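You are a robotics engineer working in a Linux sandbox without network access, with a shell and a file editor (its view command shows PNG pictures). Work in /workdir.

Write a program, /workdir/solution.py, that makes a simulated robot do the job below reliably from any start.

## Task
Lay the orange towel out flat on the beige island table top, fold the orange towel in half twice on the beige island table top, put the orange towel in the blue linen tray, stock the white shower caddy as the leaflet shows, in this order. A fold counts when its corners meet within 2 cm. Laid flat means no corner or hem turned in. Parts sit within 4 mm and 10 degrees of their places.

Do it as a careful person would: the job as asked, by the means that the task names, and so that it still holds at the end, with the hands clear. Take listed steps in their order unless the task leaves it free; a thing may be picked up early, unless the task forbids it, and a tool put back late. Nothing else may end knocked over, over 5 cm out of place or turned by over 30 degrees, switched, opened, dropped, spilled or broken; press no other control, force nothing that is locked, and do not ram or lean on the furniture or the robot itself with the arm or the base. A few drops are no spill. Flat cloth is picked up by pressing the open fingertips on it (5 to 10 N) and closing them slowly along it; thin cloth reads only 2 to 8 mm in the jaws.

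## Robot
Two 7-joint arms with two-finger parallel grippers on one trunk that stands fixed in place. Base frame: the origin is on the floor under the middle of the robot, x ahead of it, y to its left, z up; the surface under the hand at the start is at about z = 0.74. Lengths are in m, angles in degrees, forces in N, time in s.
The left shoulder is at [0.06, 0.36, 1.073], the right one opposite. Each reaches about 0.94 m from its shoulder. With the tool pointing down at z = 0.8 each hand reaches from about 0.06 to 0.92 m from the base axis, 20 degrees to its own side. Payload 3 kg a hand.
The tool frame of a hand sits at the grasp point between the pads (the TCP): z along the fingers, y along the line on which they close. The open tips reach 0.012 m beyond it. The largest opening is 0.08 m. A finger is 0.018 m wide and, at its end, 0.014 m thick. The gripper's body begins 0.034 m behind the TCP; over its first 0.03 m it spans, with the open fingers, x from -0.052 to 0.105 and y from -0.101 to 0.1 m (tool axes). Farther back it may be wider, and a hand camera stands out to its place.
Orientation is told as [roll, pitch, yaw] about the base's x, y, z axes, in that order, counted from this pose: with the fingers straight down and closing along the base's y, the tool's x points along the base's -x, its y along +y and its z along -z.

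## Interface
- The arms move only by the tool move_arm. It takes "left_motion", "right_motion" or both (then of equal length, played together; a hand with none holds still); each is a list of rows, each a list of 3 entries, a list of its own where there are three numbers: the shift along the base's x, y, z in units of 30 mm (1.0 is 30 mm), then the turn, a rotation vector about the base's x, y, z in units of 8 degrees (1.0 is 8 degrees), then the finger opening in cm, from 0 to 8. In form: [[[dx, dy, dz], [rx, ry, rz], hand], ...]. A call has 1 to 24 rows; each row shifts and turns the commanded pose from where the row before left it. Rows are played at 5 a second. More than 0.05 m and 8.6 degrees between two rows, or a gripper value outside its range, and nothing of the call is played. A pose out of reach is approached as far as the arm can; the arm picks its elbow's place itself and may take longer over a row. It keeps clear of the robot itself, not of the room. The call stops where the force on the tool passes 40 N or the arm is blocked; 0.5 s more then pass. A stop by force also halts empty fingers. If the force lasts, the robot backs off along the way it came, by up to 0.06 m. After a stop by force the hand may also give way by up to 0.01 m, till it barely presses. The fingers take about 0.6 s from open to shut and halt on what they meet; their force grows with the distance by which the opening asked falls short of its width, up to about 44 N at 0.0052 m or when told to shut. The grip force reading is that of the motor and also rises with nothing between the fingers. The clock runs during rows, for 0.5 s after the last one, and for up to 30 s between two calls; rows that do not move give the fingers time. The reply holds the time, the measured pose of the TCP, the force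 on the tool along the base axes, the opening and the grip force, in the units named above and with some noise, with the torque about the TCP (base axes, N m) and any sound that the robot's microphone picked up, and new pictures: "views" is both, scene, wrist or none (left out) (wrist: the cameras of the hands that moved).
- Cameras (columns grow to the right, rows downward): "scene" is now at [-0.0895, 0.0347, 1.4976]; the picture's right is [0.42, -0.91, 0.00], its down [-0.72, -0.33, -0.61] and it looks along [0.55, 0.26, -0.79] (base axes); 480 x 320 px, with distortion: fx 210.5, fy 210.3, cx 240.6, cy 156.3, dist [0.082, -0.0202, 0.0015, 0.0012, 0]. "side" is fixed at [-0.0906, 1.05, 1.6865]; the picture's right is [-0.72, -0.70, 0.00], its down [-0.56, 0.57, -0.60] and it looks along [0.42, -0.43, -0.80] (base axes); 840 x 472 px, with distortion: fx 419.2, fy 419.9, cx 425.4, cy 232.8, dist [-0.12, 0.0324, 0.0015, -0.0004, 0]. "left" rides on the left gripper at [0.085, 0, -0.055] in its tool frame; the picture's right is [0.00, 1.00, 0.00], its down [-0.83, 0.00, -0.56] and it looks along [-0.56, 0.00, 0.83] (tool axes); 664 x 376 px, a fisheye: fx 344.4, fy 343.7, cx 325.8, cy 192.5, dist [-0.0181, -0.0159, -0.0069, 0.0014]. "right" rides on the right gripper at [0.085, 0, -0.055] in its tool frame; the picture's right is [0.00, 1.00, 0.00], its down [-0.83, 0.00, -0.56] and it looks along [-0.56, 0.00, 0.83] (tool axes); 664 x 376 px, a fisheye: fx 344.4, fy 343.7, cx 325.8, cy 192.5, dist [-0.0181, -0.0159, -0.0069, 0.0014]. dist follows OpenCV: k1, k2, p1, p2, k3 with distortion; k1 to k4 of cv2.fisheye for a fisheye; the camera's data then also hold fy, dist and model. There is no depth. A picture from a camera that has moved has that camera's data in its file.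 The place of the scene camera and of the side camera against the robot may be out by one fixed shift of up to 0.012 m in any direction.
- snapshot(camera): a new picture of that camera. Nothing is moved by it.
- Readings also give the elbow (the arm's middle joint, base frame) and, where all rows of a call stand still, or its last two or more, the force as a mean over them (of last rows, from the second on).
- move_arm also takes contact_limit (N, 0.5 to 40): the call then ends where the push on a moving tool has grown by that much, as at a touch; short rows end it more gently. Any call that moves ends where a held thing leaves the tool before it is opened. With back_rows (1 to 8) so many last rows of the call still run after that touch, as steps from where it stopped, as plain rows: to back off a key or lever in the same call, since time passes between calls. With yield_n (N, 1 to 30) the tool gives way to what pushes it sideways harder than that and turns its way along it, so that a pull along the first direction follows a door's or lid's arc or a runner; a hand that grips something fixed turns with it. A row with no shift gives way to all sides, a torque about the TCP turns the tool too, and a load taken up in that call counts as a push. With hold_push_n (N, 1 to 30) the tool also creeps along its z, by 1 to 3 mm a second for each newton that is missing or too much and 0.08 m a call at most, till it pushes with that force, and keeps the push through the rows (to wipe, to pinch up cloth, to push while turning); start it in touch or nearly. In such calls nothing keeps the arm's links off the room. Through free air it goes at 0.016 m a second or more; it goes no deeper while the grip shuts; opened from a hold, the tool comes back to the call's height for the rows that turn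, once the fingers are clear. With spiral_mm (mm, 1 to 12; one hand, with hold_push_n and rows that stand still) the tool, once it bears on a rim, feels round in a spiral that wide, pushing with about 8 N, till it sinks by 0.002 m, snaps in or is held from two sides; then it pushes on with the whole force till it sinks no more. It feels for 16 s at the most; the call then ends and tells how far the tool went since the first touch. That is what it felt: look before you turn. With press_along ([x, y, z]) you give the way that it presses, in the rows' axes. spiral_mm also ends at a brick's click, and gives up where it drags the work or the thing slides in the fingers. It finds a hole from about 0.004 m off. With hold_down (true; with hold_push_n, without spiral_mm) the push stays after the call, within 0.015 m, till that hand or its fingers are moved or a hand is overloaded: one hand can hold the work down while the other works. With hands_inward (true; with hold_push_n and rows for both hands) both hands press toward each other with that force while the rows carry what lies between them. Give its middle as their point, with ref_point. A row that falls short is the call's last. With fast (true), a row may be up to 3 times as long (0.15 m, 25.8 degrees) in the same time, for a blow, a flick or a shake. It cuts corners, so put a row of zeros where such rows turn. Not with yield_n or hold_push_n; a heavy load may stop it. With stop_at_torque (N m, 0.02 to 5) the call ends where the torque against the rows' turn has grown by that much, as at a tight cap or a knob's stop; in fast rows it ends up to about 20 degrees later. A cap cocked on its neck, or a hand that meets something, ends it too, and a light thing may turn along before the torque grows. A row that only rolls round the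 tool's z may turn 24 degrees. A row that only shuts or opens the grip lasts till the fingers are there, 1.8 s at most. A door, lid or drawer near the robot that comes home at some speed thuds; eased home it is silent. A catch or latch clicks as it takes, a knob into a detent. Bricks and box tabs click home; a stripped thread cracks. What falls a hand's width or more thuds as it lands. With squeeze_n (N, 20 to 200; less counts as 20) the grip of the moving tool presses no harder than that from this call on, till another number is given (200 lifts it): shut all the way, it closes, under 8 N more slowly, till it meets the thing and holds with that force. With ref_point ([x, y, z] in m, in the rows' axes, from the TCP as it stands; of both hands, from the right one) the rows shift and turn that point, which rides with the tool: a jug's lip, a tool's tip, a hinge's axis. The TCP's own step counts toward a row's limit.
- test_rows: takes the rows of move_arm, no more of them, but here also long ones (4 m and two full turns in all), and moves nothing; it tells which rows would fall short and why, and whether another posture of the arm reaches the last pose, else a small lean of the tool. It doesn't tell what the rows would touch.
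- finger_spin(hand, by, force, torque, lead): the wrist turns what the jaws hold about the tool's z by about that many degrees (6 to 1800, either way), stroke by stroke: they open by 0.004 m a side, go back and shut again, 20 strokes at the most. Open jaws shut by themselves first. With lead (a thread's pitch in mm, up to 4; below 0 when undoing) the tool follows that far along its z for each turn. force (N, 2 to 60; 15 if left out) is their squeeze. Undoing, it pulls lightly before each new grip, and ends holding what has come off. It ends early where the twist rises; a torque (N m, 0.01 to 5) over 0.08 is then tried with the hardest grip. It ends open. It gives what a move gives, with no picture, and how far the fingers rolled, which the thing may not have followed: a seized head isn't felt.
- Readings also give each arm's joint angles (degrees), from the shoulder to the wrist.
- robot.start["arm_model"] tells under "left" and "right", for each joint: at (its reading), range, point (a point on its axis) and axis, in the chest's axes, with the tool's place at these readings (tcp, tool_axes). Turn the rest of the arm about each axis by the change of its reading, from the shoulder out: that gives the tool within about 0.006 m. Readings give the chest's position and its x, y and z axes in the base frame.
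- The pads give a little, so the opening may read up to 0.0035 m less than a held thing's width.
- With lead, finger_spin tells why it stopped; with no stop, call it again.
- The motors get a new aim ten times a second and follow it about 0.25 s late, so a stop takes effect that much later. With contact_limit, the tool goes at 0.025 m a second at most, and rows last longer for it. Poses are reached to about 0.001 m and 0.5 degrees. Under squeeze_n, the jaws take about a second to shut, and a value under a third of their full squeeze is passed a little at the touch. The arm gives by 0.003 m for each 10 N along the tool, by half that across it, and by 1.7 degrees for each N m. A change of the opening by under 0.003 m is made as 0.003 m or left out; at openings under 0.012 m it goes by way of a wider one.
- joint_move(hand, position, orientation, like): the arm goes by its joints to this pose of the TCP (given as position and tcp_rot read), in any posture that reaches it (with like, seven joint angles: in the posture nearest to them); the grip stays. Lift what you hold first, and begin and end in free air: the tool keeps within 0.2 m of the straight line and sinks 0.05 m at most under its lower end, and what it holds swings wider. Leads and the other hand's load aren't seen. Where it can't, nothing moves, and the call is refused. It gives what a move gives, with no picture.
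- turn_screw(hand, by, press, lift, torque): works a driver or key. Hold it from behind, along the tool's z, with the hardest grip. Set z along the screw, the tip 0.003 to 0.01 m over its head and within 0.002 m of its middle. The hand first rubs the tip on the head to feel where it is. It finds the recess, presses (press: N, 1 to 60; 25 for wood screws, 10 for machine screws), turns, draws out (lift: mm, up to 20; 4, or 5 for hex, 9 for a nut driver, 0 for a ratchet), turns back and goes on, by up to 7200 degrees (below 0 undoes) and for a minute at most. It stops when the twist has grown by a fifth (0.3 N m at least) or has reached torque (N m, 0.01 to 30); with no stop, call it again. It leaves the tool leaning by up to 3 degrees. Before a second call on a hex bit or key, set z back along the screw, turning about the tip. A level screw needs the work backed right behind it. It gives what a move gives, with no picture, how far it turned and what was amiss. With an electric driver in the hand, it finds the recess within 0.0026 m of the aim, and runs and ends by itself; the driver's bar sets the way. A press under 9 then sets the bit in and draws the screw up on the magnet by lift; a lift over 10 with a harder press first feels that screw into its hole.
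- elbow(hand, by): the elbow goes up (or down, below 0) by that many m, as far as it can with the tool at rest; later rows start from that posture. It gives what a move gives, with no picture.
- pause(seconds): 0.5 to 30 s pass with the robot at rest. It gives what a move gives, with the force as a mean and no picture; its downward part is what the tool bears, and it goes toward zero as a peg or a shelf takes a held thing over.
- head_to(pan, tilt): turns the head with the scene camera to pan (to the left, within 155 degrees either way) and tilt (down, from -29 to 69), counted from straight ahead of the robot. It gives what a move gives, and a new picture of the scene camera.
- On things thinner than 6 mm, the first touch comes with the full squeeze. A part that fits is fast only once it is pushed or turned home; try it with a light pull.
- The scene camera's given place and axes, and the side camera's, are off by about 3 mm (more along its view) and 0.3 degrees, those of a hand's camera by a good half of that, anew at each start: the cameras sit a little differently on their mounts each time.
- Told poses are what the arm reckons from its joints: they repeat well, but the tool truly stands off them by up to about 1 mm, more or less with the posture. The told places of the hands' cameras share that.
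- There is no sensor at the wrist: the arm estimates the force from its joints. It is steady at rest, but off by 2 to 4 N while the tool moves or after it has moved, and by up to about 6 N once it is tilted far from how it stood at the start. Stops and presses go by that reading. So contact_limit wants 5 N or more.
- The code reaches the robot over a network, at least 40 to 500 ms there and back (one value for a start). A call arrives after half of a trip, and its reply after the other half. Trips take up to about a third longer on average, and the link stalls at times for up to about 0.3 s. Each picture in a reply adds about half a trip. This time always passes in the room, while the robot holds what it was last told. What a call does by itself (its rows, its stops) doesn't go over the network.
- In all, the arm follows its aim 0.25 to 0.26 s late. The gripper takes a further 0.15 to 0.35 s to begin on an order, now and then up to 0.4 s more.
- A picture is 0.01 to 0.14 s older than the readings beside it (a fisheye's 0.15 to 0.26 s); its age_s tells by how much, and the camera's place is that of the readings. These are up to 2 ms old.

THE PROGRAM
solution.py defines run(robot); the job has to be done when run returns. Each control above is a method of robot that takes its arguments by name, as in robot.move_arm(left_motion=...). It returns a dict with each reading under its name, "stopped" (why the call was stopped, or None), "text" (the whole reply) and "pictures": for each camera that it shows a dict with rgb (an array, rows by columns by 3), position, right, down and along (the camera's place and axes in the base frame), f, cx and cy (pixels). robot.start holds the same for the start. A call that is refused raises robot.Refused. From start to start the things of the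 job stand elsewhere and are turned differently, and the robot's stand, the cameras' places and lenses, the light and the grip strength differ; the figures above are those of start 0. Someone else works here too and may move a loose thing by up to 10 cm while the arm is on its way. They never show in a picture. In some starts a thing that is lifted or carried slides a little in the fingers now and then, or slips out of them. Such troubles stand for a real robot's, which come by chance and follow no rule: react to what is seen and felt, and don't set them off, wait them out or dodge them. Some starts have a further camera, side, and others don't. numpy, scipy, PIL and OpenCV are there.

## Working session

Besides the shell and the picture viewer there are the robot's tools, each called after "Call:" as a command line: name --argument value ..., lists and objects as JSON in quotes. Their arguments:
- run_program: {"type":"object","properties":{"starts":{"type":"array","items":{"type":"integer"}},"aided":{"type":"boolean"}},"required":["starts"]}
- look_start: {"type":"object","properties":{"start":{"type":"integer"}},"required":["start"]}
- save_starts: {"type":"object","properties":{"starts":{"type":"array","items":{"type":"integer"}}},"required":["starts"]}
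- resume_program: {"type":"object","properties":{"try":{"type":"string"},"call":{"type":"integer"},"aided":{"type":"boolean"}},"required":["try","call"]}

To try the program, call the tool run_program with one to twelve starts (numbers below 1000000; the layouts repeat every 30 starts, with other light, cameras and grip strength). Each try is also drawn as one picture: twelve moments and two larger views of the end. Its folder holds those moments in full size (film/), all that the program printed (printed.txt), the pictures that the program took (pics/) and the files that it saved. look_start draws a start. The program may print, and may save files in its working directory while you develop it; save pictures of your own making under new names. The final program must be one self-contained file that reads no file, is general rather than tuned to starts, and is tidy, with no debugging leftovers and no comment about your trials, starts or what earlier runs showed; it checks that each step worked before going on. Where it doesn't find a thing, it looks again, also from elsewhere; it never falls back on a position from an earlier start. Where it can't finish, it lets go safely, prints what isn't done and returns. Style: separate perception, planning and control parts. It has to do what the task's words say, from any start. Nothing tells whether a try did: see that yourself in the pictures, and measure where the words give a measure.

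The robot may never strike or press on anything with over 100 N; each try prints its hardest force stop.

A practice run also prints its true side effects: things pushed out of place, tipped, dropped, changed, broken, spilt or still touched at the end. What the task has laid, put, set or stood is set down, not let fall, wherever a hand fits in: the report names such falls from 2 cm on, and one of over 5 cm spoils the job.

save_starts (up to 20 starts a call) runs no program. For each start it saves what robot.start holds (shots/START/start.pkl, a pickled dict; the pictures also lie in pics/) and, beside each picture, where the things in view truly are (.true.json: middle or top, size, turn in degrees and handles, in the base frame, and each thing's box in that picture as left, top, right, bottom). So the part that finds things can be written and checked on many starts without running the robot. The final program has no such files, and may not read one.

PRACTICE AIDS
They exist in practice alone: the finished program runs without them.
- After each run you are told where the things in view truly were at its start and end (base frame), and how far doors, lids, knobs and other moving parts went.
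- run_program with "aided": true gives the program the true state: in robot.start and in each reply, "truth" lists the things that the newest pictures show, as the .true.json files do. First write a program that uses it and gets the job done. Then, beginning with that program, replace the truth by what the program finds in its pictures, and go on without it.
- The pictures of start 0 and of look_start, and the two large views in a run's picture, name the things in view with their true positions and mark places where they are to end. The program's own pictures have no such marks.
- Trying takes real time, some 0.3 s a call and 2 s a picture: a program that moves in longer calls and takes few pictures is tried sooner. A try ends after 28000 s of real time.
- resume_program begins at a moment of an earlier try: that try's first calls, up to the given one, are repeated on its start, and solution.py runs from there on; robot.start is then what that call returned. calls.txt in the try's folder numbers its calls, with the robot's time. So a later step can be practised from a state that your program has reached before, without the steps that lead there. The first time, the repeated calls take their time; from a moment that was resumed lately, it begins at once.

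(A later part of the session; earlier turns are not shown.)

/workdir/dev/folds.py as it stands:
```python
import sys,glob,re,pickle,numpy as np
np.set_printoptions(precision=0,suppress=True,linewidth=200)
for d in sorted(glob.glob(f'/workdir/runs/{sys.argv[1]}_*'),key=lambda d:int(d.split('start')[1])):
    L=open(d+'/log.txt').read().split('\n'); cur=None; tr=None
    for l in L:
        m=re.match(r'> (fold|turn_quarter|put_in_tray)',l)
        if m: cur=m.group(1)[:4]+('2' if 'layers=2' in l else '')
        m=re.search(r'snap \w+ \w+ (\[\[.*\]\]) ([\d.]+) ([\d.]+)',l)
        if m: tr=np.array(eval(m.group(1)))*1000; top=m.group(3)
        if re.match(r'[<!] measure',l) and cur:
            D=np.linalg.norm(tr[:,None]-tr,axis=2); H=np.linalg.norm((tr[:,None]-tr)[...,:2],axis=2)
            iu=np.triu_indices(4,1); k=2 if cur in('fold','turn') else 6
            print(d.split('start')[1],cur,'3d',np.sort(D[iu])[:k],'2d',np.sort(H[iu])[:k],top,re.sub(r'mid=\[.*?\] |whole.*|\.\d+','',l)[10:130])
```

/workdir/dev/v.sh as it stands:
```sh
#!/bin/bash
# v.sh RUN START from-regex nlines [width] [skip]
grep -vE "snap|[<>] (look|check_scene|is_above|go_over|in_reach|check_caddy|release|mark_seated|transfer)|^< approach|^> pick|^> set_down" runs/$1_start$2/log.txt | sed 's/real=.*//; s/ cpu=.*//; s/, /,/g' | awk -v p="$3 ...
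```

View /workdir/tmp/a.png

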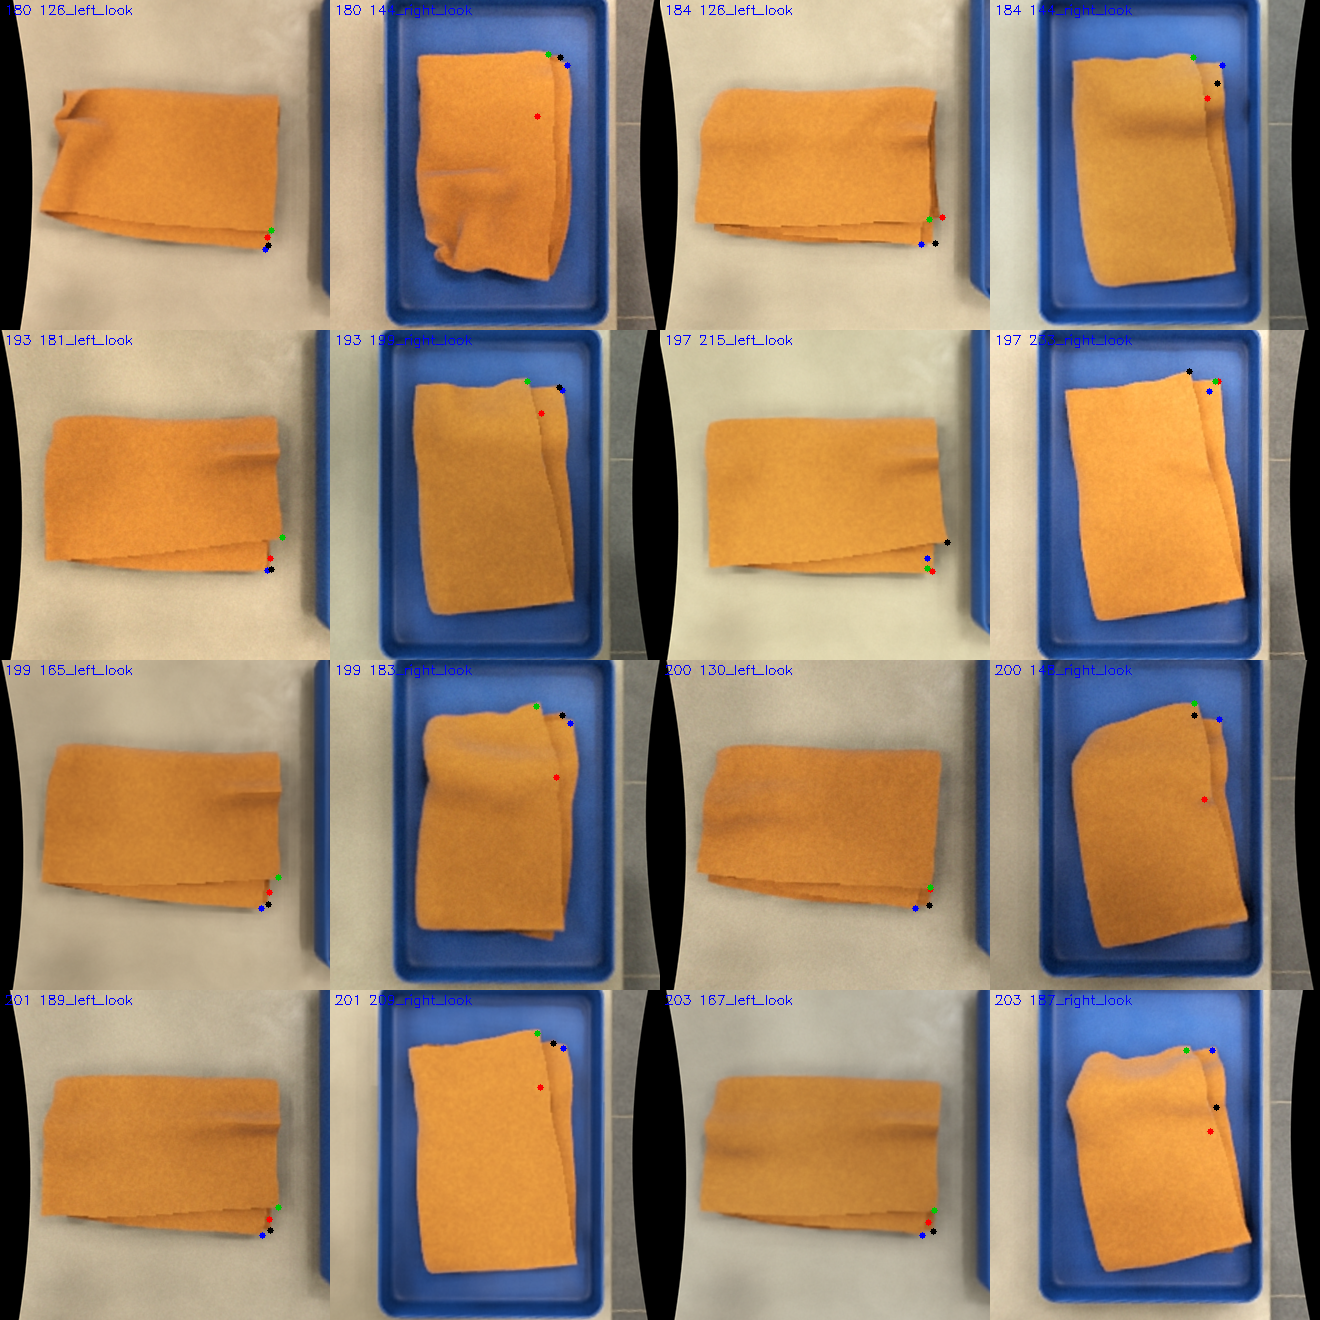

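```bash
cd /workdir; ls runs/034_start*/ | head -12; python dev/folds.py 034 | grep -E "fold2|put_" | cut -c1-110; dev/v.sh 044 184 '> fold.*layers=2' 50 215; grep -nE "^ *(11[0-9]|12[0-9])\b" runs/044_start184/calls.txt | cut -c1-90 | head -8
```

```text
runs/034_start34/:
calls.txt
film
film.png
log.txt
pics
printed.txt
snap_003_right_.pkl
snap_006_right_.pkl
snap_008_left_look.pkl
snap_017_right_take_lowest_corner.pkl
snap_021_right_take_lowest_corner.pkl
34 fold2 3d [ 8. 12. 14. 15. 16. 17.] 2d [ 6.  7.  9. 10. 12. 14.] 0.765 Rect(yaw=-1 size=[157 241] ext=[160 2
34 put_ 3d [ 8. 12. 14. 15. 16. 17.] 2d [ 6.  7.  9. 10. 12. 14.] 0.765  the left hand fell short of its goal
57 fold2 3d [ 9. 11. 14. 16. 19. 19.] 2d [ 2.  9.  9. 11. 16. 18.] 0.768 Rect(yaw=0 size=[157 242] ext=[161 24
57 put_ 3d [  6.  47.  78.  80. 123. 125.] 2d [  1.  45.  77.  78. 120. 121.] 0.802 Rect(yaw=-2 size=[186 168]
66 fold2 3d [ 7. 11. 13. 15. 16. 19.] 2d [ 6.  8.  9. 11. 14. 15.] 0.775 Rect(yaw=-1 size=[155 240] ext=[159  
66 put_ 3d [ 7. 11. 13. 15. 16. 19.] 2d [ 6.  8.  9. 11. 14. 15.] 0.775  the left hand fell short of its goal
70 fold2 3d [ 7. 11. 11. 14. 15. 16.] 2d [ 4.  7.  9.  9. 13. 14.] 0.769 Rect(yaw=-1 size=[158 245] ext=[161 2
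72 fold2 3d [ 8. 14. 15. 16. 18. 20.] 2d [ 6.  8. 12. 13. 14. 18.] 0.77 Rect(yaw=-0 size=[159  243] ext=[161 2
75 fold2 3d [ 7. 13. 13. 17. 18. 20.] 2d [ 6.  7.  9. 12. 16. 18.] 0.769 Rect(yaw=-1 size=[160 245] ext=[165 2
75 put_ 3d [ 7. 13. 13. 17. 18. 20.] 2d [ 6.  7.  9. 12. 16. 18.] 0.769  the left hand fell short of its goal
76 fold2 3d [ 7. 11. 12. 13. 16. 18.] 2d [ 6.  6.  6. 11. 11. 15.] 0.767 Rect(yaw=-2 size=[159 243] ext=[162 2
78 fold2 3d [ 6. 11. 15. 31. 32. 34.] 2d [ 1. 10. 11. 23. 30. 31.] 0.772 Rect(yaw=0 size=[160 244] ext=[163 25
82 fold2 3d [ 8. 21. 24. 25. 30. 36.] 2d [ 8. 12. 18. 19. 30. 36.] 0.771 Rect(yaw=-1 size=[157 247 ] ext=[164 
> fold Rect(mid=[0.481 0.373] yaw=-9.0 size=[291.02  234.919] ext=[294.81  243.046] gaps=[6.757 2.251 2.771 0.407] bulge=7.4 whole=True) layers=2 aside=-0.0150 
> pinch {left: P([0.4936,0.4615,0.76] z=[-0.01,-0.05,-1.0] x=81.0),right: P([0.4658,0.2847,0.76] z=[0.01,0.05,-1.0] x=-99.0)} 2 
> pressing_height 2 
< pressing_height 0.7627
> pressing_height 2 
< pressing_height 0.7627
  114 t=215 m  l: [0.493,0.4612,0.8225] [-0.3,-3.0,-99.0] F[-0.8,-0.3,-1.9] o=0.065 j=[-10,13,-2,147,8,22,-120] r: [0.4663,0.2848,0.822] [-0.1,-3.2,81.3] F[-2.3,-0.3,1.3] o=0.065 j=[47,56,16,71,-15,51,-17] 
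  115 t=216 m  l: [0.4938,0.462,0.7874] [0.1,-3.4,-99.0] F[1.7,0.9,-1.5] o=0.065 j=[-15,19,2,146,8,17,-120] r: [0.466,0.2843,0.788] [0.3,-2.9,80.8] F[0.5,-0.3,0.1] o=0.065 j=[47,60,15,70,-15,50,-17] 
  116 t=217 m {'contact_limit': 12} l: [0.4939,0.4613,0.7628] [0.1,-2.7,-98.5] F[-0.6,0.4,-0.7] o=0.065 j=[-15,24,2,145,8,13,-119] r: [0.4653,0.285,0.7635] [-0.1,-3.2,81.3] F[-0.6,0.6,1.9] o=0.065 j=[48,63,14,69,-16
  117 t=221 m {'hold_push_n': 14} l: [0.4954,0.4609,0.7584] [0.4,-2.8,-98.4] F[0.3,-0.6,13.4] o=0.0091 j=[-15,24,3,144,8,12,-120] r: [0.4668,0.2879,0.7596] [-0.5,-3.5,81.2] F[-2.0,-1.8,15.0] o=0.009 j=[48,64,14,67,-
    TEXT the left forearm leant on something,up to 6 N
  118 t=224 m  l: [0.3504,0.4256,0.9184] [-29.8,-2.8,-88.7] F[1.2,-1.5,-1.0] o=0.0081 j=[-14,-10,2,153,-2,67,-99] r: [0.3502,0.2452,0.9169] [30.2,-2.5,88.6] F[-0.4,2.3,0.0] o=0.0082 j=[33,44,32,85,6,69,-32] 
> check_layers [left,right] 2 
  119 t=226 m  l: [0.2513,0.4258,0.8382] [-50.5,-2.0,-87.5] F[-1.0,0.5,-0.2] o=0.0079 j=[-14,5,1,158,-8,68,-95] r: [0.2509,0.2473,0.8375] [50.1,-2.0,87.7] F[-2.0,1.6,-0.3] o=0.0079 j=[32,54,37,90,17,67,-37] 
  120 t=229 m  l: [0.4475,0.4266,0.8279] [-50.2,-2.1,-87.9] F[-0.1,1.8,0.4] o=0.0079 j=[-12,29,4,120,-5,82,-94] r: [0.4467,0.2471,0.8275] [51.1,-9.4,78.6] F[-0.8,2.9,1.2] o=0.0079 j=[29,72,33,54,15,82,-41] 
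> check_layers [left,right] 2 
  121 t=231 m  l: [0.5129,0.4258,0.7763] [-10.4,-2.8,-89.4] F[0.9,-1.7,-0.1] o=0.0075 j=[-15,24,6,137,-2,30,-97] r: [0.5138,0.2473,0.7772] [10.5,-3.2,89.5] F[-1.9,2.9,2.6] o=0.0075 j=[41,66,17,60,-6,60,-38] 
  122 t=232 m  l: [0.5125,0.4257,0.7765] [-9.9,-2.5,-89.4] F[1.2,1.5,-0.4] o=0.0296 j=[-15,24,6,137,-2,30,-97] r: [0.5137,0.2472,0.7762] [9.8,-3.0,89.5] F[-0.7,0.2,1.7] o=0.0296 j=[41,65,17,60,-7,59,-37] 
  123 t=234 m  l: [0.5621,0.4266,0.8606] [-10.0,-3.2,-89.4] F[-0.3,1.2,-0.3] o=0.0296 j=[-15,17,7,128,-1,45,-97] r: [0.5623,0.2464,0.8592] [10.4,-8.9,88.3] F[-0.4,1.0,-0.2] o=0.0296 j=[37,63,19,54,-4,65,-41] 
> measure [0.44  0.337 0.   ] [0.1580,0.2379] 4 
  124 t=236 m  r: [0.4217,0.0217,1.021] [-0.1,-0.1,45.0] F[-1.3,0.2,1.1] o=0.08 j=[32,0,15,127,0,53,2] 
  125 t=239 m  l: [0.4407,0.2801,1.0453] [0.1,23.0,-90.2] F[0.1,-0.6,-1.3] o=0.0796 j=[-3,-23,23,146,-15,64,-65] r: [0.4217,0.0222,1.0193] [-0.1,0.0,45.2] F[-0.1,0.0,-0.5] o=0.08 j=[32,0,15,127,0,53,2] 
RECT Rect(mid=[0.459 0.337] yaw=-1.6 size=[155.474 244.166] ext=[164.507 254.085] gaps=[ 3.112  2.167 18.071 15.635] bulge=14.3 whole=True)
CORNERS [([0.536,0.216],130,11),([0.379,0.223],36,30),([0.402,0.465],-59,32),([0.535,0.436],-148,62)]
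< measure Rect(mid=[0.459 0.337] yaw=-1.6 size=[155.474 244.166] ext=[164.507 254.085] gaps=[ 3.112  2.167 18.071 15.635] bulge=14.3 whole=True)
< fold Rect(mid=[0.459 0.337] yaw=-1.6 size=[155.474 244.166] ext=[164.507 254.085] gaps=[ 3.112  2.167 18.071 15.635] bulge=14.3 whole=True)
> put_in_tray Rect(mid=[0.459 0.337] yaw=-1.6 size=[155.474 244.166] ext=[164.507 254.085] gaps=[ 3.112  2.167 18.071 15.635] bulge=14.3 whole=True) 
  127 t=242 m  l: [0.4206,0.6818,1.0204] [-0.5,-0.1,-45.0] F[-0.6,0.4,-1.1] o=0.0796 j=[-25,-7,-16,135,-2,53,-85] 
  128 t=245 m  r: [0.4895,0.1216,1.1114] [0.1,23.2,89.9] F[-0.7,0.4,-1.3] o=0.08 j=[41,32,18,66,-22,102,-33] 
  129 t=246 m  r: [0.4895,0.1215,1.1112] [0.2,23.2,89.9] F[-0.7,0.4,-1.3] o=0.08 j=[41,32,18,66,-22,102,-33] 
> pinch {right: P([0.457,0.2751,0.75] z=[0.0,0.0,-1.0] x=178.4)} layers=4 
> pressing_height 4 
< pressing_height 0.7719
  131 t=249 m  r: [0.4576,0.2751,0.8322] [-0.1,0.0,-1.7] F[-0.5,0.8,1.5] o=0.08 j=[52,53,8,73,-8,54,63] 
  132 t=250 m  r: [0.4564,0.2752,0.7967] [-0.1,0.0,-1.6] F[-1.0,-0.4,-0.2] o=0.08 j=[53,57,8,72,-8,52,64] 
  133 t=252 m {'contact_limit': 12} r: [0.4567,0.2753,0.7722] [-0.1,0.0,-1.6] F[-1.2,-0.2,2.3] o=0.08 j=[53,60,7,70,-8,50,64] 
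  134 t=256 m {'hold_push_n': 22} r: [0.4594,0.2781,0.7638] [0.9,-0.3,-1.5] F[0.1,0.5,22.5] o=0.0157 j=[53,61,7,70,-8,49,63] 
  135 t=258 m  r: [0.4565,0.3318,0.9657] [4.3,-2.5,-1.7] F[-0.7,0.2,-0.6] o=0.015 j=[56,53,8,55,-7,68,64] 
> check_layers [right] 4 
  136 t=262 m  r: [0.2753,0.065,0.8604] [0.1,-0.5,89.5] F[0.4,-0.9,1.0] o=0.0146 j=[36,11,26,142,-10,28,-19] 
  137 t=266 m  r: [0.5673,0.0667,0.7961] [0.4,0.2,90.8] F[-1.2,0.5,-1.3] o=0.0144 j=[25,44,16,99,-17,40,-40] 
  138 t=267 m  r: [0.5666,0.0665,0.778] [-0.4,0.0,90.5] F[-0.7,-0.5,6.0] o=0.0143 j=[26,45,15,99,-18,38,-39] 
  139 t=268 m {'hold_push_n': 15} r: [0.5676,0.0672,0.7755] [-0.4,-0.1,90.6] F[-2.3,-0.3,12.5] o=0.0143 j=[26,46,15,99,-18,38,-39] 
  140 t=271 m {'hold_push_n': 15} r: [0.5444,0.0668,0.7673] [0.3,-0.1,90.2] F[2.9,1.0,12.9] o=0.0796 j=[26,45,15,103,-18,36,-38] 
  141 t=272 m  r: [0.5441,0.0669,0.7672] [0.3,-0.1,90.3] F[2.1,0.9,13.1] o=0.0797 j=[26,45,16,103,-18,36,-38] 
  142 t=273 m  r: [0.541,0.0653,0.8389] [-0.3,0.2,90.3] F[-0.1,1.7,0.6] o=0.08 j=[25,36,18,106,-16,41,-38] 
> measure [0.49  0.066 0.775] [0.244 0.155] layers=6 slack=0.0120 
  143 t=275 m  l: [0.42,0.6821,1.0202] [0.2,0.0,-45.1] F[0.5,-0.6,-0.4] o=0.0796 j=[-25,-8,-16,135,-3,52,-85] r: [0.4893,0.123,1.0506] [0.2,23.1,90.2] F[-1.5,0.6,-0.6] o=0.08 j=[39,33,19,75,-22,94,-31] 
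RECT Rect(mid=[0.477 0.061] yaw=4.4 size=[228.468 154.062] ext=[233.999 157.364] gaps=[ 6.186 12.424  4.194 12.456] bulge=11.0 whole=True)
CORNERS [([0.587,0.141],-132,8),([0.374,-0.021],50,15),([0.362,0.116],-36,35),([0.582,-0.006],133,37)]
110:110 207.1 s move_arm
111:111 208.1 s move_arm
112:112 211.5 s move_arm
113:113 211.6 s snapshot
114:114 214.8 s move_arm
115:115 215.7 s move_arm
116:116 217.3 s move_arm
117:117 220.9 s move_arm
```

```bash
cd /workdir && wc -l src/*.py && cat src/e_towel.py
```

```text
   250 src/a_head.py
   616 src/b_see.py
   188 src/c_plan.py
   245 src/c_stock.py
   162 src/d_arms.py
   321 src/e_towel.py
   238 src/f_caddy.py
    19 src/g_run.py
    87 src/z_dev.py
  2126 total
class TowelWork:
    """Laying the towel flat, folding it and putting it in the tray."""

    LAYER = 0.004
    PINCHES = {1: (0.055, 8), 2: (0.065, 14), 4: (OPEN, 22)}  # by layers: the opening and the push in N

    def __init__(self, arms, table):
        self.arms, self.table, self.spot = arms, table, table.spot

    def do(self):
        """Lay the towel flat, fold it twice and put it in the tray; where a step fails, begin again."""
        for _ in range(4):
            sheet = self.lay_flat()
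            try:
                half = self.turn_quarter(self.fold(sheet, layers=1, aside=0.0))
                return self.put_in_tray(self.fold(half, layers=2, aside=-0.015))
            except Trouble as trouble:
                print(f"Beginning again with the towel: {trouble}")
                self.gather()
        raise Trouble("the towel could not be folded and put in the tray")

    # ---- Small skills --------------------------------------------------------------------------------

    def look(self, near, distance=0.48, z=TABLE_Z + 0.004):
        """The towel's outline from above, by the hand that gets the steeper view."""
        arms = self.arms
        for hand in INWARD:
            if arms.is_wound(hand):
                arms.unwind(hand, self.table.rest(hand))
        for _ in range(3):
            poses = {hand: viewpoint(hand, at_height(near, z), 90 * side, distance) for hand, side in INWARD.items()}
            handicap = {LEFT: float(near[1] < self.table.lane - 0.12), RIGHT: 0.1}
            hand = min(poses, key=lambda either: INWARD[either] * poses[either][1][1, 2] + handicap[either])
            if norm((arms.place(OTHER[hand]) - poses[hand][0])[:2]) < 0.25:
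                arms.travel({OTHER[hand]: self.table.rest(OTHER[hand])}, grip=OPEN, within=0.1)
            arms.travel({hand: poses[hand], OTHER[hand]: self.table.rest(OTHER[hand])}, grip=OPEN, within=0.1)
            outline = Outline(arms.look(hand), "orange", z)
            if not outline.hidden.any() or norm((outline.middle - near)[:2]) < 0.04:
                break
            near = outline.middle
        return outline

    def pinch(self, poses, layers=1):
        """Press the open fingertips on the cloth and close them along it, till they hold all its layers."""
        arms, hands, (opening, push) = self.arms, list(poses), self.PINCHES[layers]
        poses = {hand: (at_height(place, self.pressing_height(layers)), rotation) for hand, (place, rotation) in poses.items()}
        arms.travel({hand: raised(pose, 0.06) for hand, pose in poses.items()}, height=0.88, grip=opening, within=0.012)
        for attempt in range(3):
            arms.move({hand: raised(pose, 0.025) for hand, pose in poses.items()}, grip=opening, within=0.015)
            arms.move(poses, contact_limit=12)
            arms.fingers(hands, [opening] * (2 + layers) + [SHUT] * 2, hold_push_n=push + 3 * attempt)
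            if all(arms.opening(hand) > (layers - 0.1) * self.LAYER - 0.0008 * (layers == 1) for hand in hands):
                return
            arms.fingers(hands, [SHUT, opening, opening], hold_push_n=push)
            opening = min(OPEN, opening + 0.008)
        arms.move({hand: raised(arms.pose(hand), 0.05) for hand in hands})
        raise Trouble("the fingers did not get hold of the cloth")

    def pressing_height(self, layers):
        return TABLE_Z + 0.0135 + layers * 0.0046

    def check_layers(self, hands, layers):
        if any(self.arms.opening(hand) < (layers - 0.45) * self.LAYER for hand in hands):
            raise Trouble("a layer of the towel slipped out of the fingers")

    def pinch_corner(self, hand, corner):
        """Pinch a corner, turned from its bisector as far as it takes to keep clear of the other hand."""
        for change in (0, 20, -20, 40, -40):
            grasp = corner_grasp(hand, corner, change)
            if self.arms.reaches(hand, [raised(grasp, height) for height in (0.16, 0.13, 0.1, 0.07, 0.04, 0.01)]):
                return self.pinch({hand: grasp})
        raise Trouble(f"the {hand} hand cannot get at the corner")

    def release(self, hands, openings=(0.04,)):
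        self.arms.fingers(hands, openings)
        self.arms.move({hand: raised(self.arms.pose(hand), 0.08) for hand in hands}, within=0.05)

    def stretch(self, goal):
        """Move the hands apart till the cloth between them is taut; returns their distance."""
        self.arms.move(goal, contact_limit=5, within=0.05)
        return norm(self.arms.place(LEFT) - self.arms.place(RIGHT))

    def slide(self, start, end, yaw, turn_by=0.0, layers=1):
        """Press the open fingertips on the cloth and take it along over the table."""
        arms = self.arms
        start, end = (at_height(place, self.pressing_height(layers)) for place in (start, end))
        hand = min(INWARD, key=lambda either: strain(either, (end, tool())) + 0.01 * (either == RIGHT))
        yaw = min(yaw, yaw - 180, yaw + 180, key=lambda either: abs(either + turn_by / 2 - middle_yaw(hand, end)))
        first = (start, tool(yaw) if turn_by else pressing(hand, end, yaw, 0)[1])
        arms.travel({hand: raised(first, 0.06), OTHER[hand]: self.table.rest(OTHER[hand])}, height=0.88, grip=OPEN)
        arms.follow(hand, raised(first, 0.012), first)
        arms.fingers([hand], [OPEN] * 3, hold_push_n=7)
        arms.follow(hand, (at_height(end, arms.place(hand)[2]), turn(turn_by * Z) @ first[1]), step=0.01, hold_push_n=7)
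        arms.follow(hand, raised(arms.pose(hand), 0.08), within=0.05)

    def gather(self):
        """Lay whatever cloth the hands hold down in the lane, and let go."""
        arms = self.arms
        hands = [hand for hand in INWARD if arms.holds(hand)]
        for hand in set(INWARD) - set(hands):
            arms.fingers([hand], [OPEN])
            arms.unwind(hand, self.table.rest(hand))
        if hands:
            def goal(ahead, z):
                middle = self.spot(ahead, 0, z)
                return apart(middle, 0.2) if len(hands) == 2 else {hands[0]: eased(hands[0], middle, 90 * INWARD[hands[0]])}

            arms.move({hand: raised(arms.pose(hand), max(0.0, 1.0 - arms.place(hand)[2])) for hand in hands},
                      goal(0.25, 1.25), goal(0.3, 1.15), goal(0.12, 0.80), within=0.1)
            self.release(hands)

    # ---- Laying it flat ------------------------------------------------------------------------------

    def lay_flat(self):
        """Draw the towel up over the table's edge by a short hem till it lies flat; returns its rectangle.

        A corner that was pinched on the wrong face comes out twisted.  The trailing corners come out
        clean, though, and by way of them the far corners get clean too.
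        """
        outline = None
        for _ in range(10):
            try:
                outline = outline or self.look(self.spot(0.24, 0.02, 0))
                sheet, near_hem = flat_sheet(outline), short_hem(outline, 0, self.table)
                if sheet:
                    return sheet
                if near_hem:
                    self.take_corners(near_hem, -45)
                    self.lay_toward_robot()
                    outline = self.look(self.spot(0.16, 0, 0))
                far_hem = short_hem(outline, 180, self.table)
                if far_hem:
                    self.take_corners(far_hem, 45)
                else:
                    self.take_short_hem(self.take_diagonal(outline))
                self.draw_over_edge(45 if far_hem else (45, 0))
                outline = self.pull_in()
            except Trouble as trouble:
                print(f"Laying the towel flat, once more: {trouble}")
                self.gather()
                outline = None
        raise Trouble("the towel could not be laid flat")

    def take_diagonal(self, outline):
        """Pick the towel up and pass it from hand to hand by its lowest corner, till they hold a diagonal."""
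        arms = self.arms
        holder, corner = first_hold(outline, self.table)
        arms.travel({OTHER[holder]: self.table.rest(OTHER[holder])})
        self.pinch_corner(holder, corner)
        for _ in range(4):
            length = self.take_lowest_corner(holder)
            arms.move({hand: raised(arms.pose(hand), 0.04 if hand == holder else 0.12) for hand in INWARD})
            if length > 0.48:
                return length
            arms.move(apart(self.spot(0.16, -0.06, 1.15), min(0.3, length - 0.1)), within=0.05)
            arms.fingers([holder], [OPEN])
            arms.follow(holder, raised(arms.pose(holder), 0.05), self.table.rest(holder), within=0.05)
            holder = OTHER[holder]
        raise Trouble("the towel does not come to hang by a corner")

    def take_lowest_corner(self, holder):
        """Trail the hanging towel's end on the table and pinch it; returns how far down it hung."""
        arms, spot, taker, away = self.arms, self.spot, OTHER[holder], -INWARD[holder]
        yaw, aside = -90 * away, -0.015 - 0.095 * away
        arms.follow(holder, raised(arms.pose(holder), 0.06))
        arms.move({holder: eased(holder, spot(0.2, -0.03, max(1.0, arms.place(holder)[2])), lean_and_yaw(holder, arms.pose(holder))[1]),
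                   taker: arms.pose(taker)},
                  {holder: eased(holder, spot(0.16, aside, 1.33), yaw), taker: viewpoint(taker, spot(0.16, aside, 0.92), -yaw, 0.42, 75)},
                  within=0.06)
        arms.wait(holder, 4)
        length = hanging_length(arms.look(taker), arms.place(holder))
        held = spot(0.16, aside + (0.16 + 0.38 * length) * away, TABLE_Z + max(0.12, length - 0.18))
        arms.follow(holder, eased(holder, spot(0.16, aside, TABLE_Z + length + 0.03), yaw), eased(holder, held, yaw), step=0.03)
        view = arms.look_from(taker, viewpoint(taker, spot(0.16, aside + 0.06 * away, TABLE_Z), -yaw, 0.31, 20))
        tails = [corner for corner in Outline(view, "orange", TABLE_Z + 0.005).corners()
                 if (held - corner.tip)[1] * away > 0.08 and self.table.is_free(corner.tip)]
        if not tails:
            raise Trouble("the trailing corner does not show")
        self.pinch_corner(taker, min(tails, key=lambda corner: corner.tip[1] * away + 0.0008 * corner.flaw))
        return length

    def take_short_hem(self, length):
        """Lay the stretched diagonal down so that the free corners spread out, and take the nearer one."""
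        arms, spot = self.arms, self.spot

        def diagonal(ahead, z, size, aside=-0.27, yaw=90):
            end = spot(ahead, aside, z)
            return {RIGHT: eased(RIGHT, end, yaw), LEFT: eased(LEFT, end + turn(20 * X) @ Y * size, -90)}

        arms.move(diagonal(0.30, 1.03, length - 0.08, -0.25))
        size = self.stretch(diagonal(0.30, 1.02, length + 0.06, -0.32)) - 0.02
        if size < 0.45:
            raise Trouble("the hands do not hold the two ends of a diagonal")
        arms.move(diagonal(0.39, 0.97, size), diagonal(0.38, 0.92, size), diagonal(0.28, 0.81, size),
                  diagonal(0.15, 0.80, size, yaw=60), step=0.03, within=0.05)
        held = arms.place(RIGHT)
        arms.follow(LEFT, eased(LEFT, spot(0.12, 0.18, 0.90), -90), eased(LEFT, spot(0.10, 0.15, 0.84), -90))
        self.release([LEFT], [0.06])
        view = arms.look_from(LEFT, viewpoint(LEFT, spot(0.27, -0.05, TABLE_Z), -90, 0.34, 20), grip=OPEN)
        flaps = [corner for corner in Outline(view, "orange", TABLE_Z + 0.004).corners() if self.table.is_free(corner.tip)
                 and corner.tip[0] > held[0] + 0.05 and abs(norm((corner.tip - held)[:2]) - 0.25) < 0.055]
        if not flaps:
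            raise Trouble("the corner next to the held one does not show")
        self.pinch_corner(LEFT, flaps[0])
        arms.move({hand: raised(arms.pose(hand), 0.05) for hand in INWARD}, apart(spot(0.22, -0.14, 0.95), 0.22, 25),
                  apart(spot(0.2, -0.09, 1.1), 0.19, 30), within=0.05)

    def take_corners(self, hem, splay):
        arms = self.arms
        self.pinch({hand: corner_grasp(hand, corner) for hand, corner in hem.items()})
        gap = norm(arms.place(LEFT) - arms.place(RIGHT))
        arms.move({hand: raised(arms.pose(hand), 0.05) for hand in hem}, apart(self.spot(0.18, 0, 1.0), gap - 0.02, splay), within=0.05)

    def hang(self, splay):
        """Let the towel hang from the hem between the hands, and pull that hem taut; returns the hands' distance."""
        self.arms.move(apart(self.spot(0.18, 0, 1.27), 0.19, splay), within=0.05)
        self.arms.wait(LEFT, 3)
        gap = self.stretch(apart(self.spot(0.18, 0, 1.27), 0.32, splay)) - 0.006
        if gap > 0.29:
            raise Trouble("the hands do not hold the two ends of a short hem")
        return gap

    def lay_toward_robot(self):
        """Trail the free hem over the table, so that it lies straight with its corners in reach of both hands."""
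        gap = self.hang(-30)
        self.arms.move(apart(self.spot(0.42, 0, 1.23), gap, -30), within=0.1)
        self.arms.move(*(apart(self.spot(ahead, 0, z), gap, -30) for ahead, z in
                         ((0.34, 1.185), (0.12, 1.12), (0.04, 1.0), (0.03, 0.88), (0.06, 0.79))), step=0.03, within=0.05)
        self.release(list(INWARD))

    def draw_over_edge(self, splay):
        """Hang the towel before the table and draw it up over the front edge, which smooths it."""
        arms, spot, gap = self.arms, self.spot, self.hang(splay)
        arms.move(apart(spot(-0.04, 0, 1.27), gap, splay), step=0.03)
        arms.wait(LEFT, 3)
        farthest = max(ahead for ahead in np.arange(0.2, 0.44, 0.01)
                       if all(pose[1][2, 2] < -0.99 for pose in apart(spot(ahead, 0, 0.765), gap, splay).values()))
        arc = [spot(radius * np.cos(np.radians(angle)), 0, TABLE_Z + radius * np.sin(np.radians(angle)))
               for angle, radius in ((95, 0.32), (70, 0.29), (45, 0.28), (22, 0.28))]
        arms.move(*(apart(middle, gap, splay) for middle in (*arc, spot(farthest - 0.03, 0, 0.78), spot(farthest, 0, 0.76))), step=0.03)
        arms.fingers(list(INWARD), [SHUT] * 2, hold_push_n=4)
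        arms.move({hand: (arms.place(hand) - Y * side * 0.004, arms.pose(hand)[1]) for hand, side in INWARD.items()},
                  grip=0.055, step=0.002, hold_push_n=4)
        self.release(list(INWARD), [0.055])

    def pull_in(self):
        """Slide the towel on till none of it hangs over the front edge; returns its outline."""
        edge, lane = self.table.edge, self.table.lane
        reach = max(x for x in np.arange(0.4, 1.0, 0.01) for hand in INWARD
                    if not strain(hand, (np.array([x, lane, 0.755]), tool(0, -20))))
        for _ in range(4):
            outline = self.look(self.spot(0.24, 0, 0))
            far = np.percentile(outline.points[:, 0], 88)
            if outline.points[:, 0].min() > edge + 0.004 or far > edge + TOWEL_LENGTH + 0.03:
                break
            shift = max(0.02, edge + TOWEL_LENGTH + 0.02 - far)
            x = min(far - 0.05, reach - shift)
            across = outline.points[np.abs(outline.points[:, 0] - x) < 0.02, 1]
            self.slide(np.array([x, (across.min() + across.max()) / 2, 0]), np.array([x + shift, lane, 0]), 0)
        return outline

    # ---- Folding it ----------------------------------------------------------------------------------

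    def fold(self, sheet, layers, aside):
        """Pinch up the middle line, let both halves hang before the table and draw them up over its edge."""
        arms, spot, hands = self.arms, self.spot, list(INWARD)
        half, gap = sheet.size[0] / 2, max(0.178, sheet.size[1] - 0.056)
        middle = sheet.middle - sheet.rotation[:, 0] * 0.0005 * layers
        self.pinch(along_crease(at_height(middle, 0.76), gap, yaw=sheet.yaw), layers)
        top, low, pitch = TABLE_Z + half + 0.04, 0.828, 50

        def crease(ahead, z, angle):
            return along_crease(spot(ahead, aside, z), gap, angle)

        arms.move(along_crease(at_height(middle, 0.85), gap, yaw=sheet.yaw), crease(middle[0] - self.table.edge, top, 0),
                  crease(0.07, top, 30), step=0.03)
        self.check_layers(hands, layers)
        arms.move(crease(-0.03, top, pitch), crease(-0.03, low + 0.01, pitch), step=0.035)
        arms.move(*(crease(ahead, low, pitch) for ahead in np.linspace(0.015, half + 0.02, 4)), step=0.02)
        self.check_layers(hands, layers)
        arms.move(crease(half + 0.06, 0.785, 20), crease(half + 0.085, 0.768 + 0.004 * layers, 10), step=0.03)
        arms.fingers(hands, [0.03])
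        arms.move(crease(half + 0.125, 0.775 + 0.004 * layers, 10), crease(half + 0.135, 0.86, 10), step=0.02, within=0.05)
        size = (half + 0.0125 * (layers - 1), sheet.size[1] + 0.003)
        return self.measure(spot(half / 2 + 0.085, aside, 0), size, 2 * layers)

    def turn_quarter(self, sheet):
        """Turn the once folded towel so that its hems point to the tray."""
        self.slide(sheet.middle, self.spot(0.2, 0.02, 0), sheet.yaw - 90, 90 - sheet.yaw, layers=2)
        return self.measure(self.spot(0.2, 0.02, 0), (TOWEL_WIDTH - 0.005, TOWEL_LENGTH / 2 + 0.002), layers=2)

    def measure(self, near, size, layers, slack=0.008):
        return folded_sheet(self.look(near, 0.38, TABLE_Z + self.LAYER * (layers / 2 + 0.5)), np.array(size), slack)

    # ---- Putting it away -----------------------------------------------------------------------------

    def put_in_tray(self, stack):
        """Take all four layers at the hems and draw the stack over the tray's front wall."""
        arms, inward = self.arms, stack.rotation[:, 1]
        grip = stack.middle - inward * (stack.size[1] / 2 - 0.06)
        arms.travel({LEFT: self.table.rest(LEFT)})
        tray = survey_table(arms, [self.table.tray.middle[:2]]).tray
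        self.pinch({RIGHT: pressing(RIGHT, grip, stack.yaw, 0)}, layers=4)

        def over_tray(ahead, z):
            return eased(RIGHT, at_height(tray.middle + tray.rotation[:, 0] * ahead, z), tray.yaw + 90)

        arms.follow(RIGHT, (at_height(grip + inward * 0.03, 0.86), arms.pose(RIGHT)[1]),
                    eased(RIGHT, at_height(grip + inward * 0.06, 0.98), stack.yaw), step=0.035)
        self.check_layers([RIGHT], 4)
        arms.follow(RIGHT, over_tray(-0.12, 0.98), over_tray(-0.215, 0.98), over_tray(-0.215, 0.86), step=0.035)
        arms.follow(RIGHT, over_tray(-0.19, 0.835), over_tray(-0.13, 0.825), over_tray(-0.06, 0.80), over_tray(0.078, 0.795), step=0.025)
        arms.follow(RIGHT, over_tray(0.076, 0.775), step=0.01)
        arms.fingers([RIGHT], [SHUT] * 3, hold_push_n=15)
        arms.open_aside(RIGHT, OPEN, -0.025 * tray.rotation[:, 0], hold_push_n=15)
        self.release([RIGHT], [OPEN])
        stack = self.measure(tray.middle, stack.size[::-1], layers=6, slack=0.012)
        if Solid(tray.middle, (*TRAY_SIZE / 2, 1), tray.rotation).distance(stack.corners).max() > 0:
            raise Trouble("the towel hangs over the tray's rim")
```

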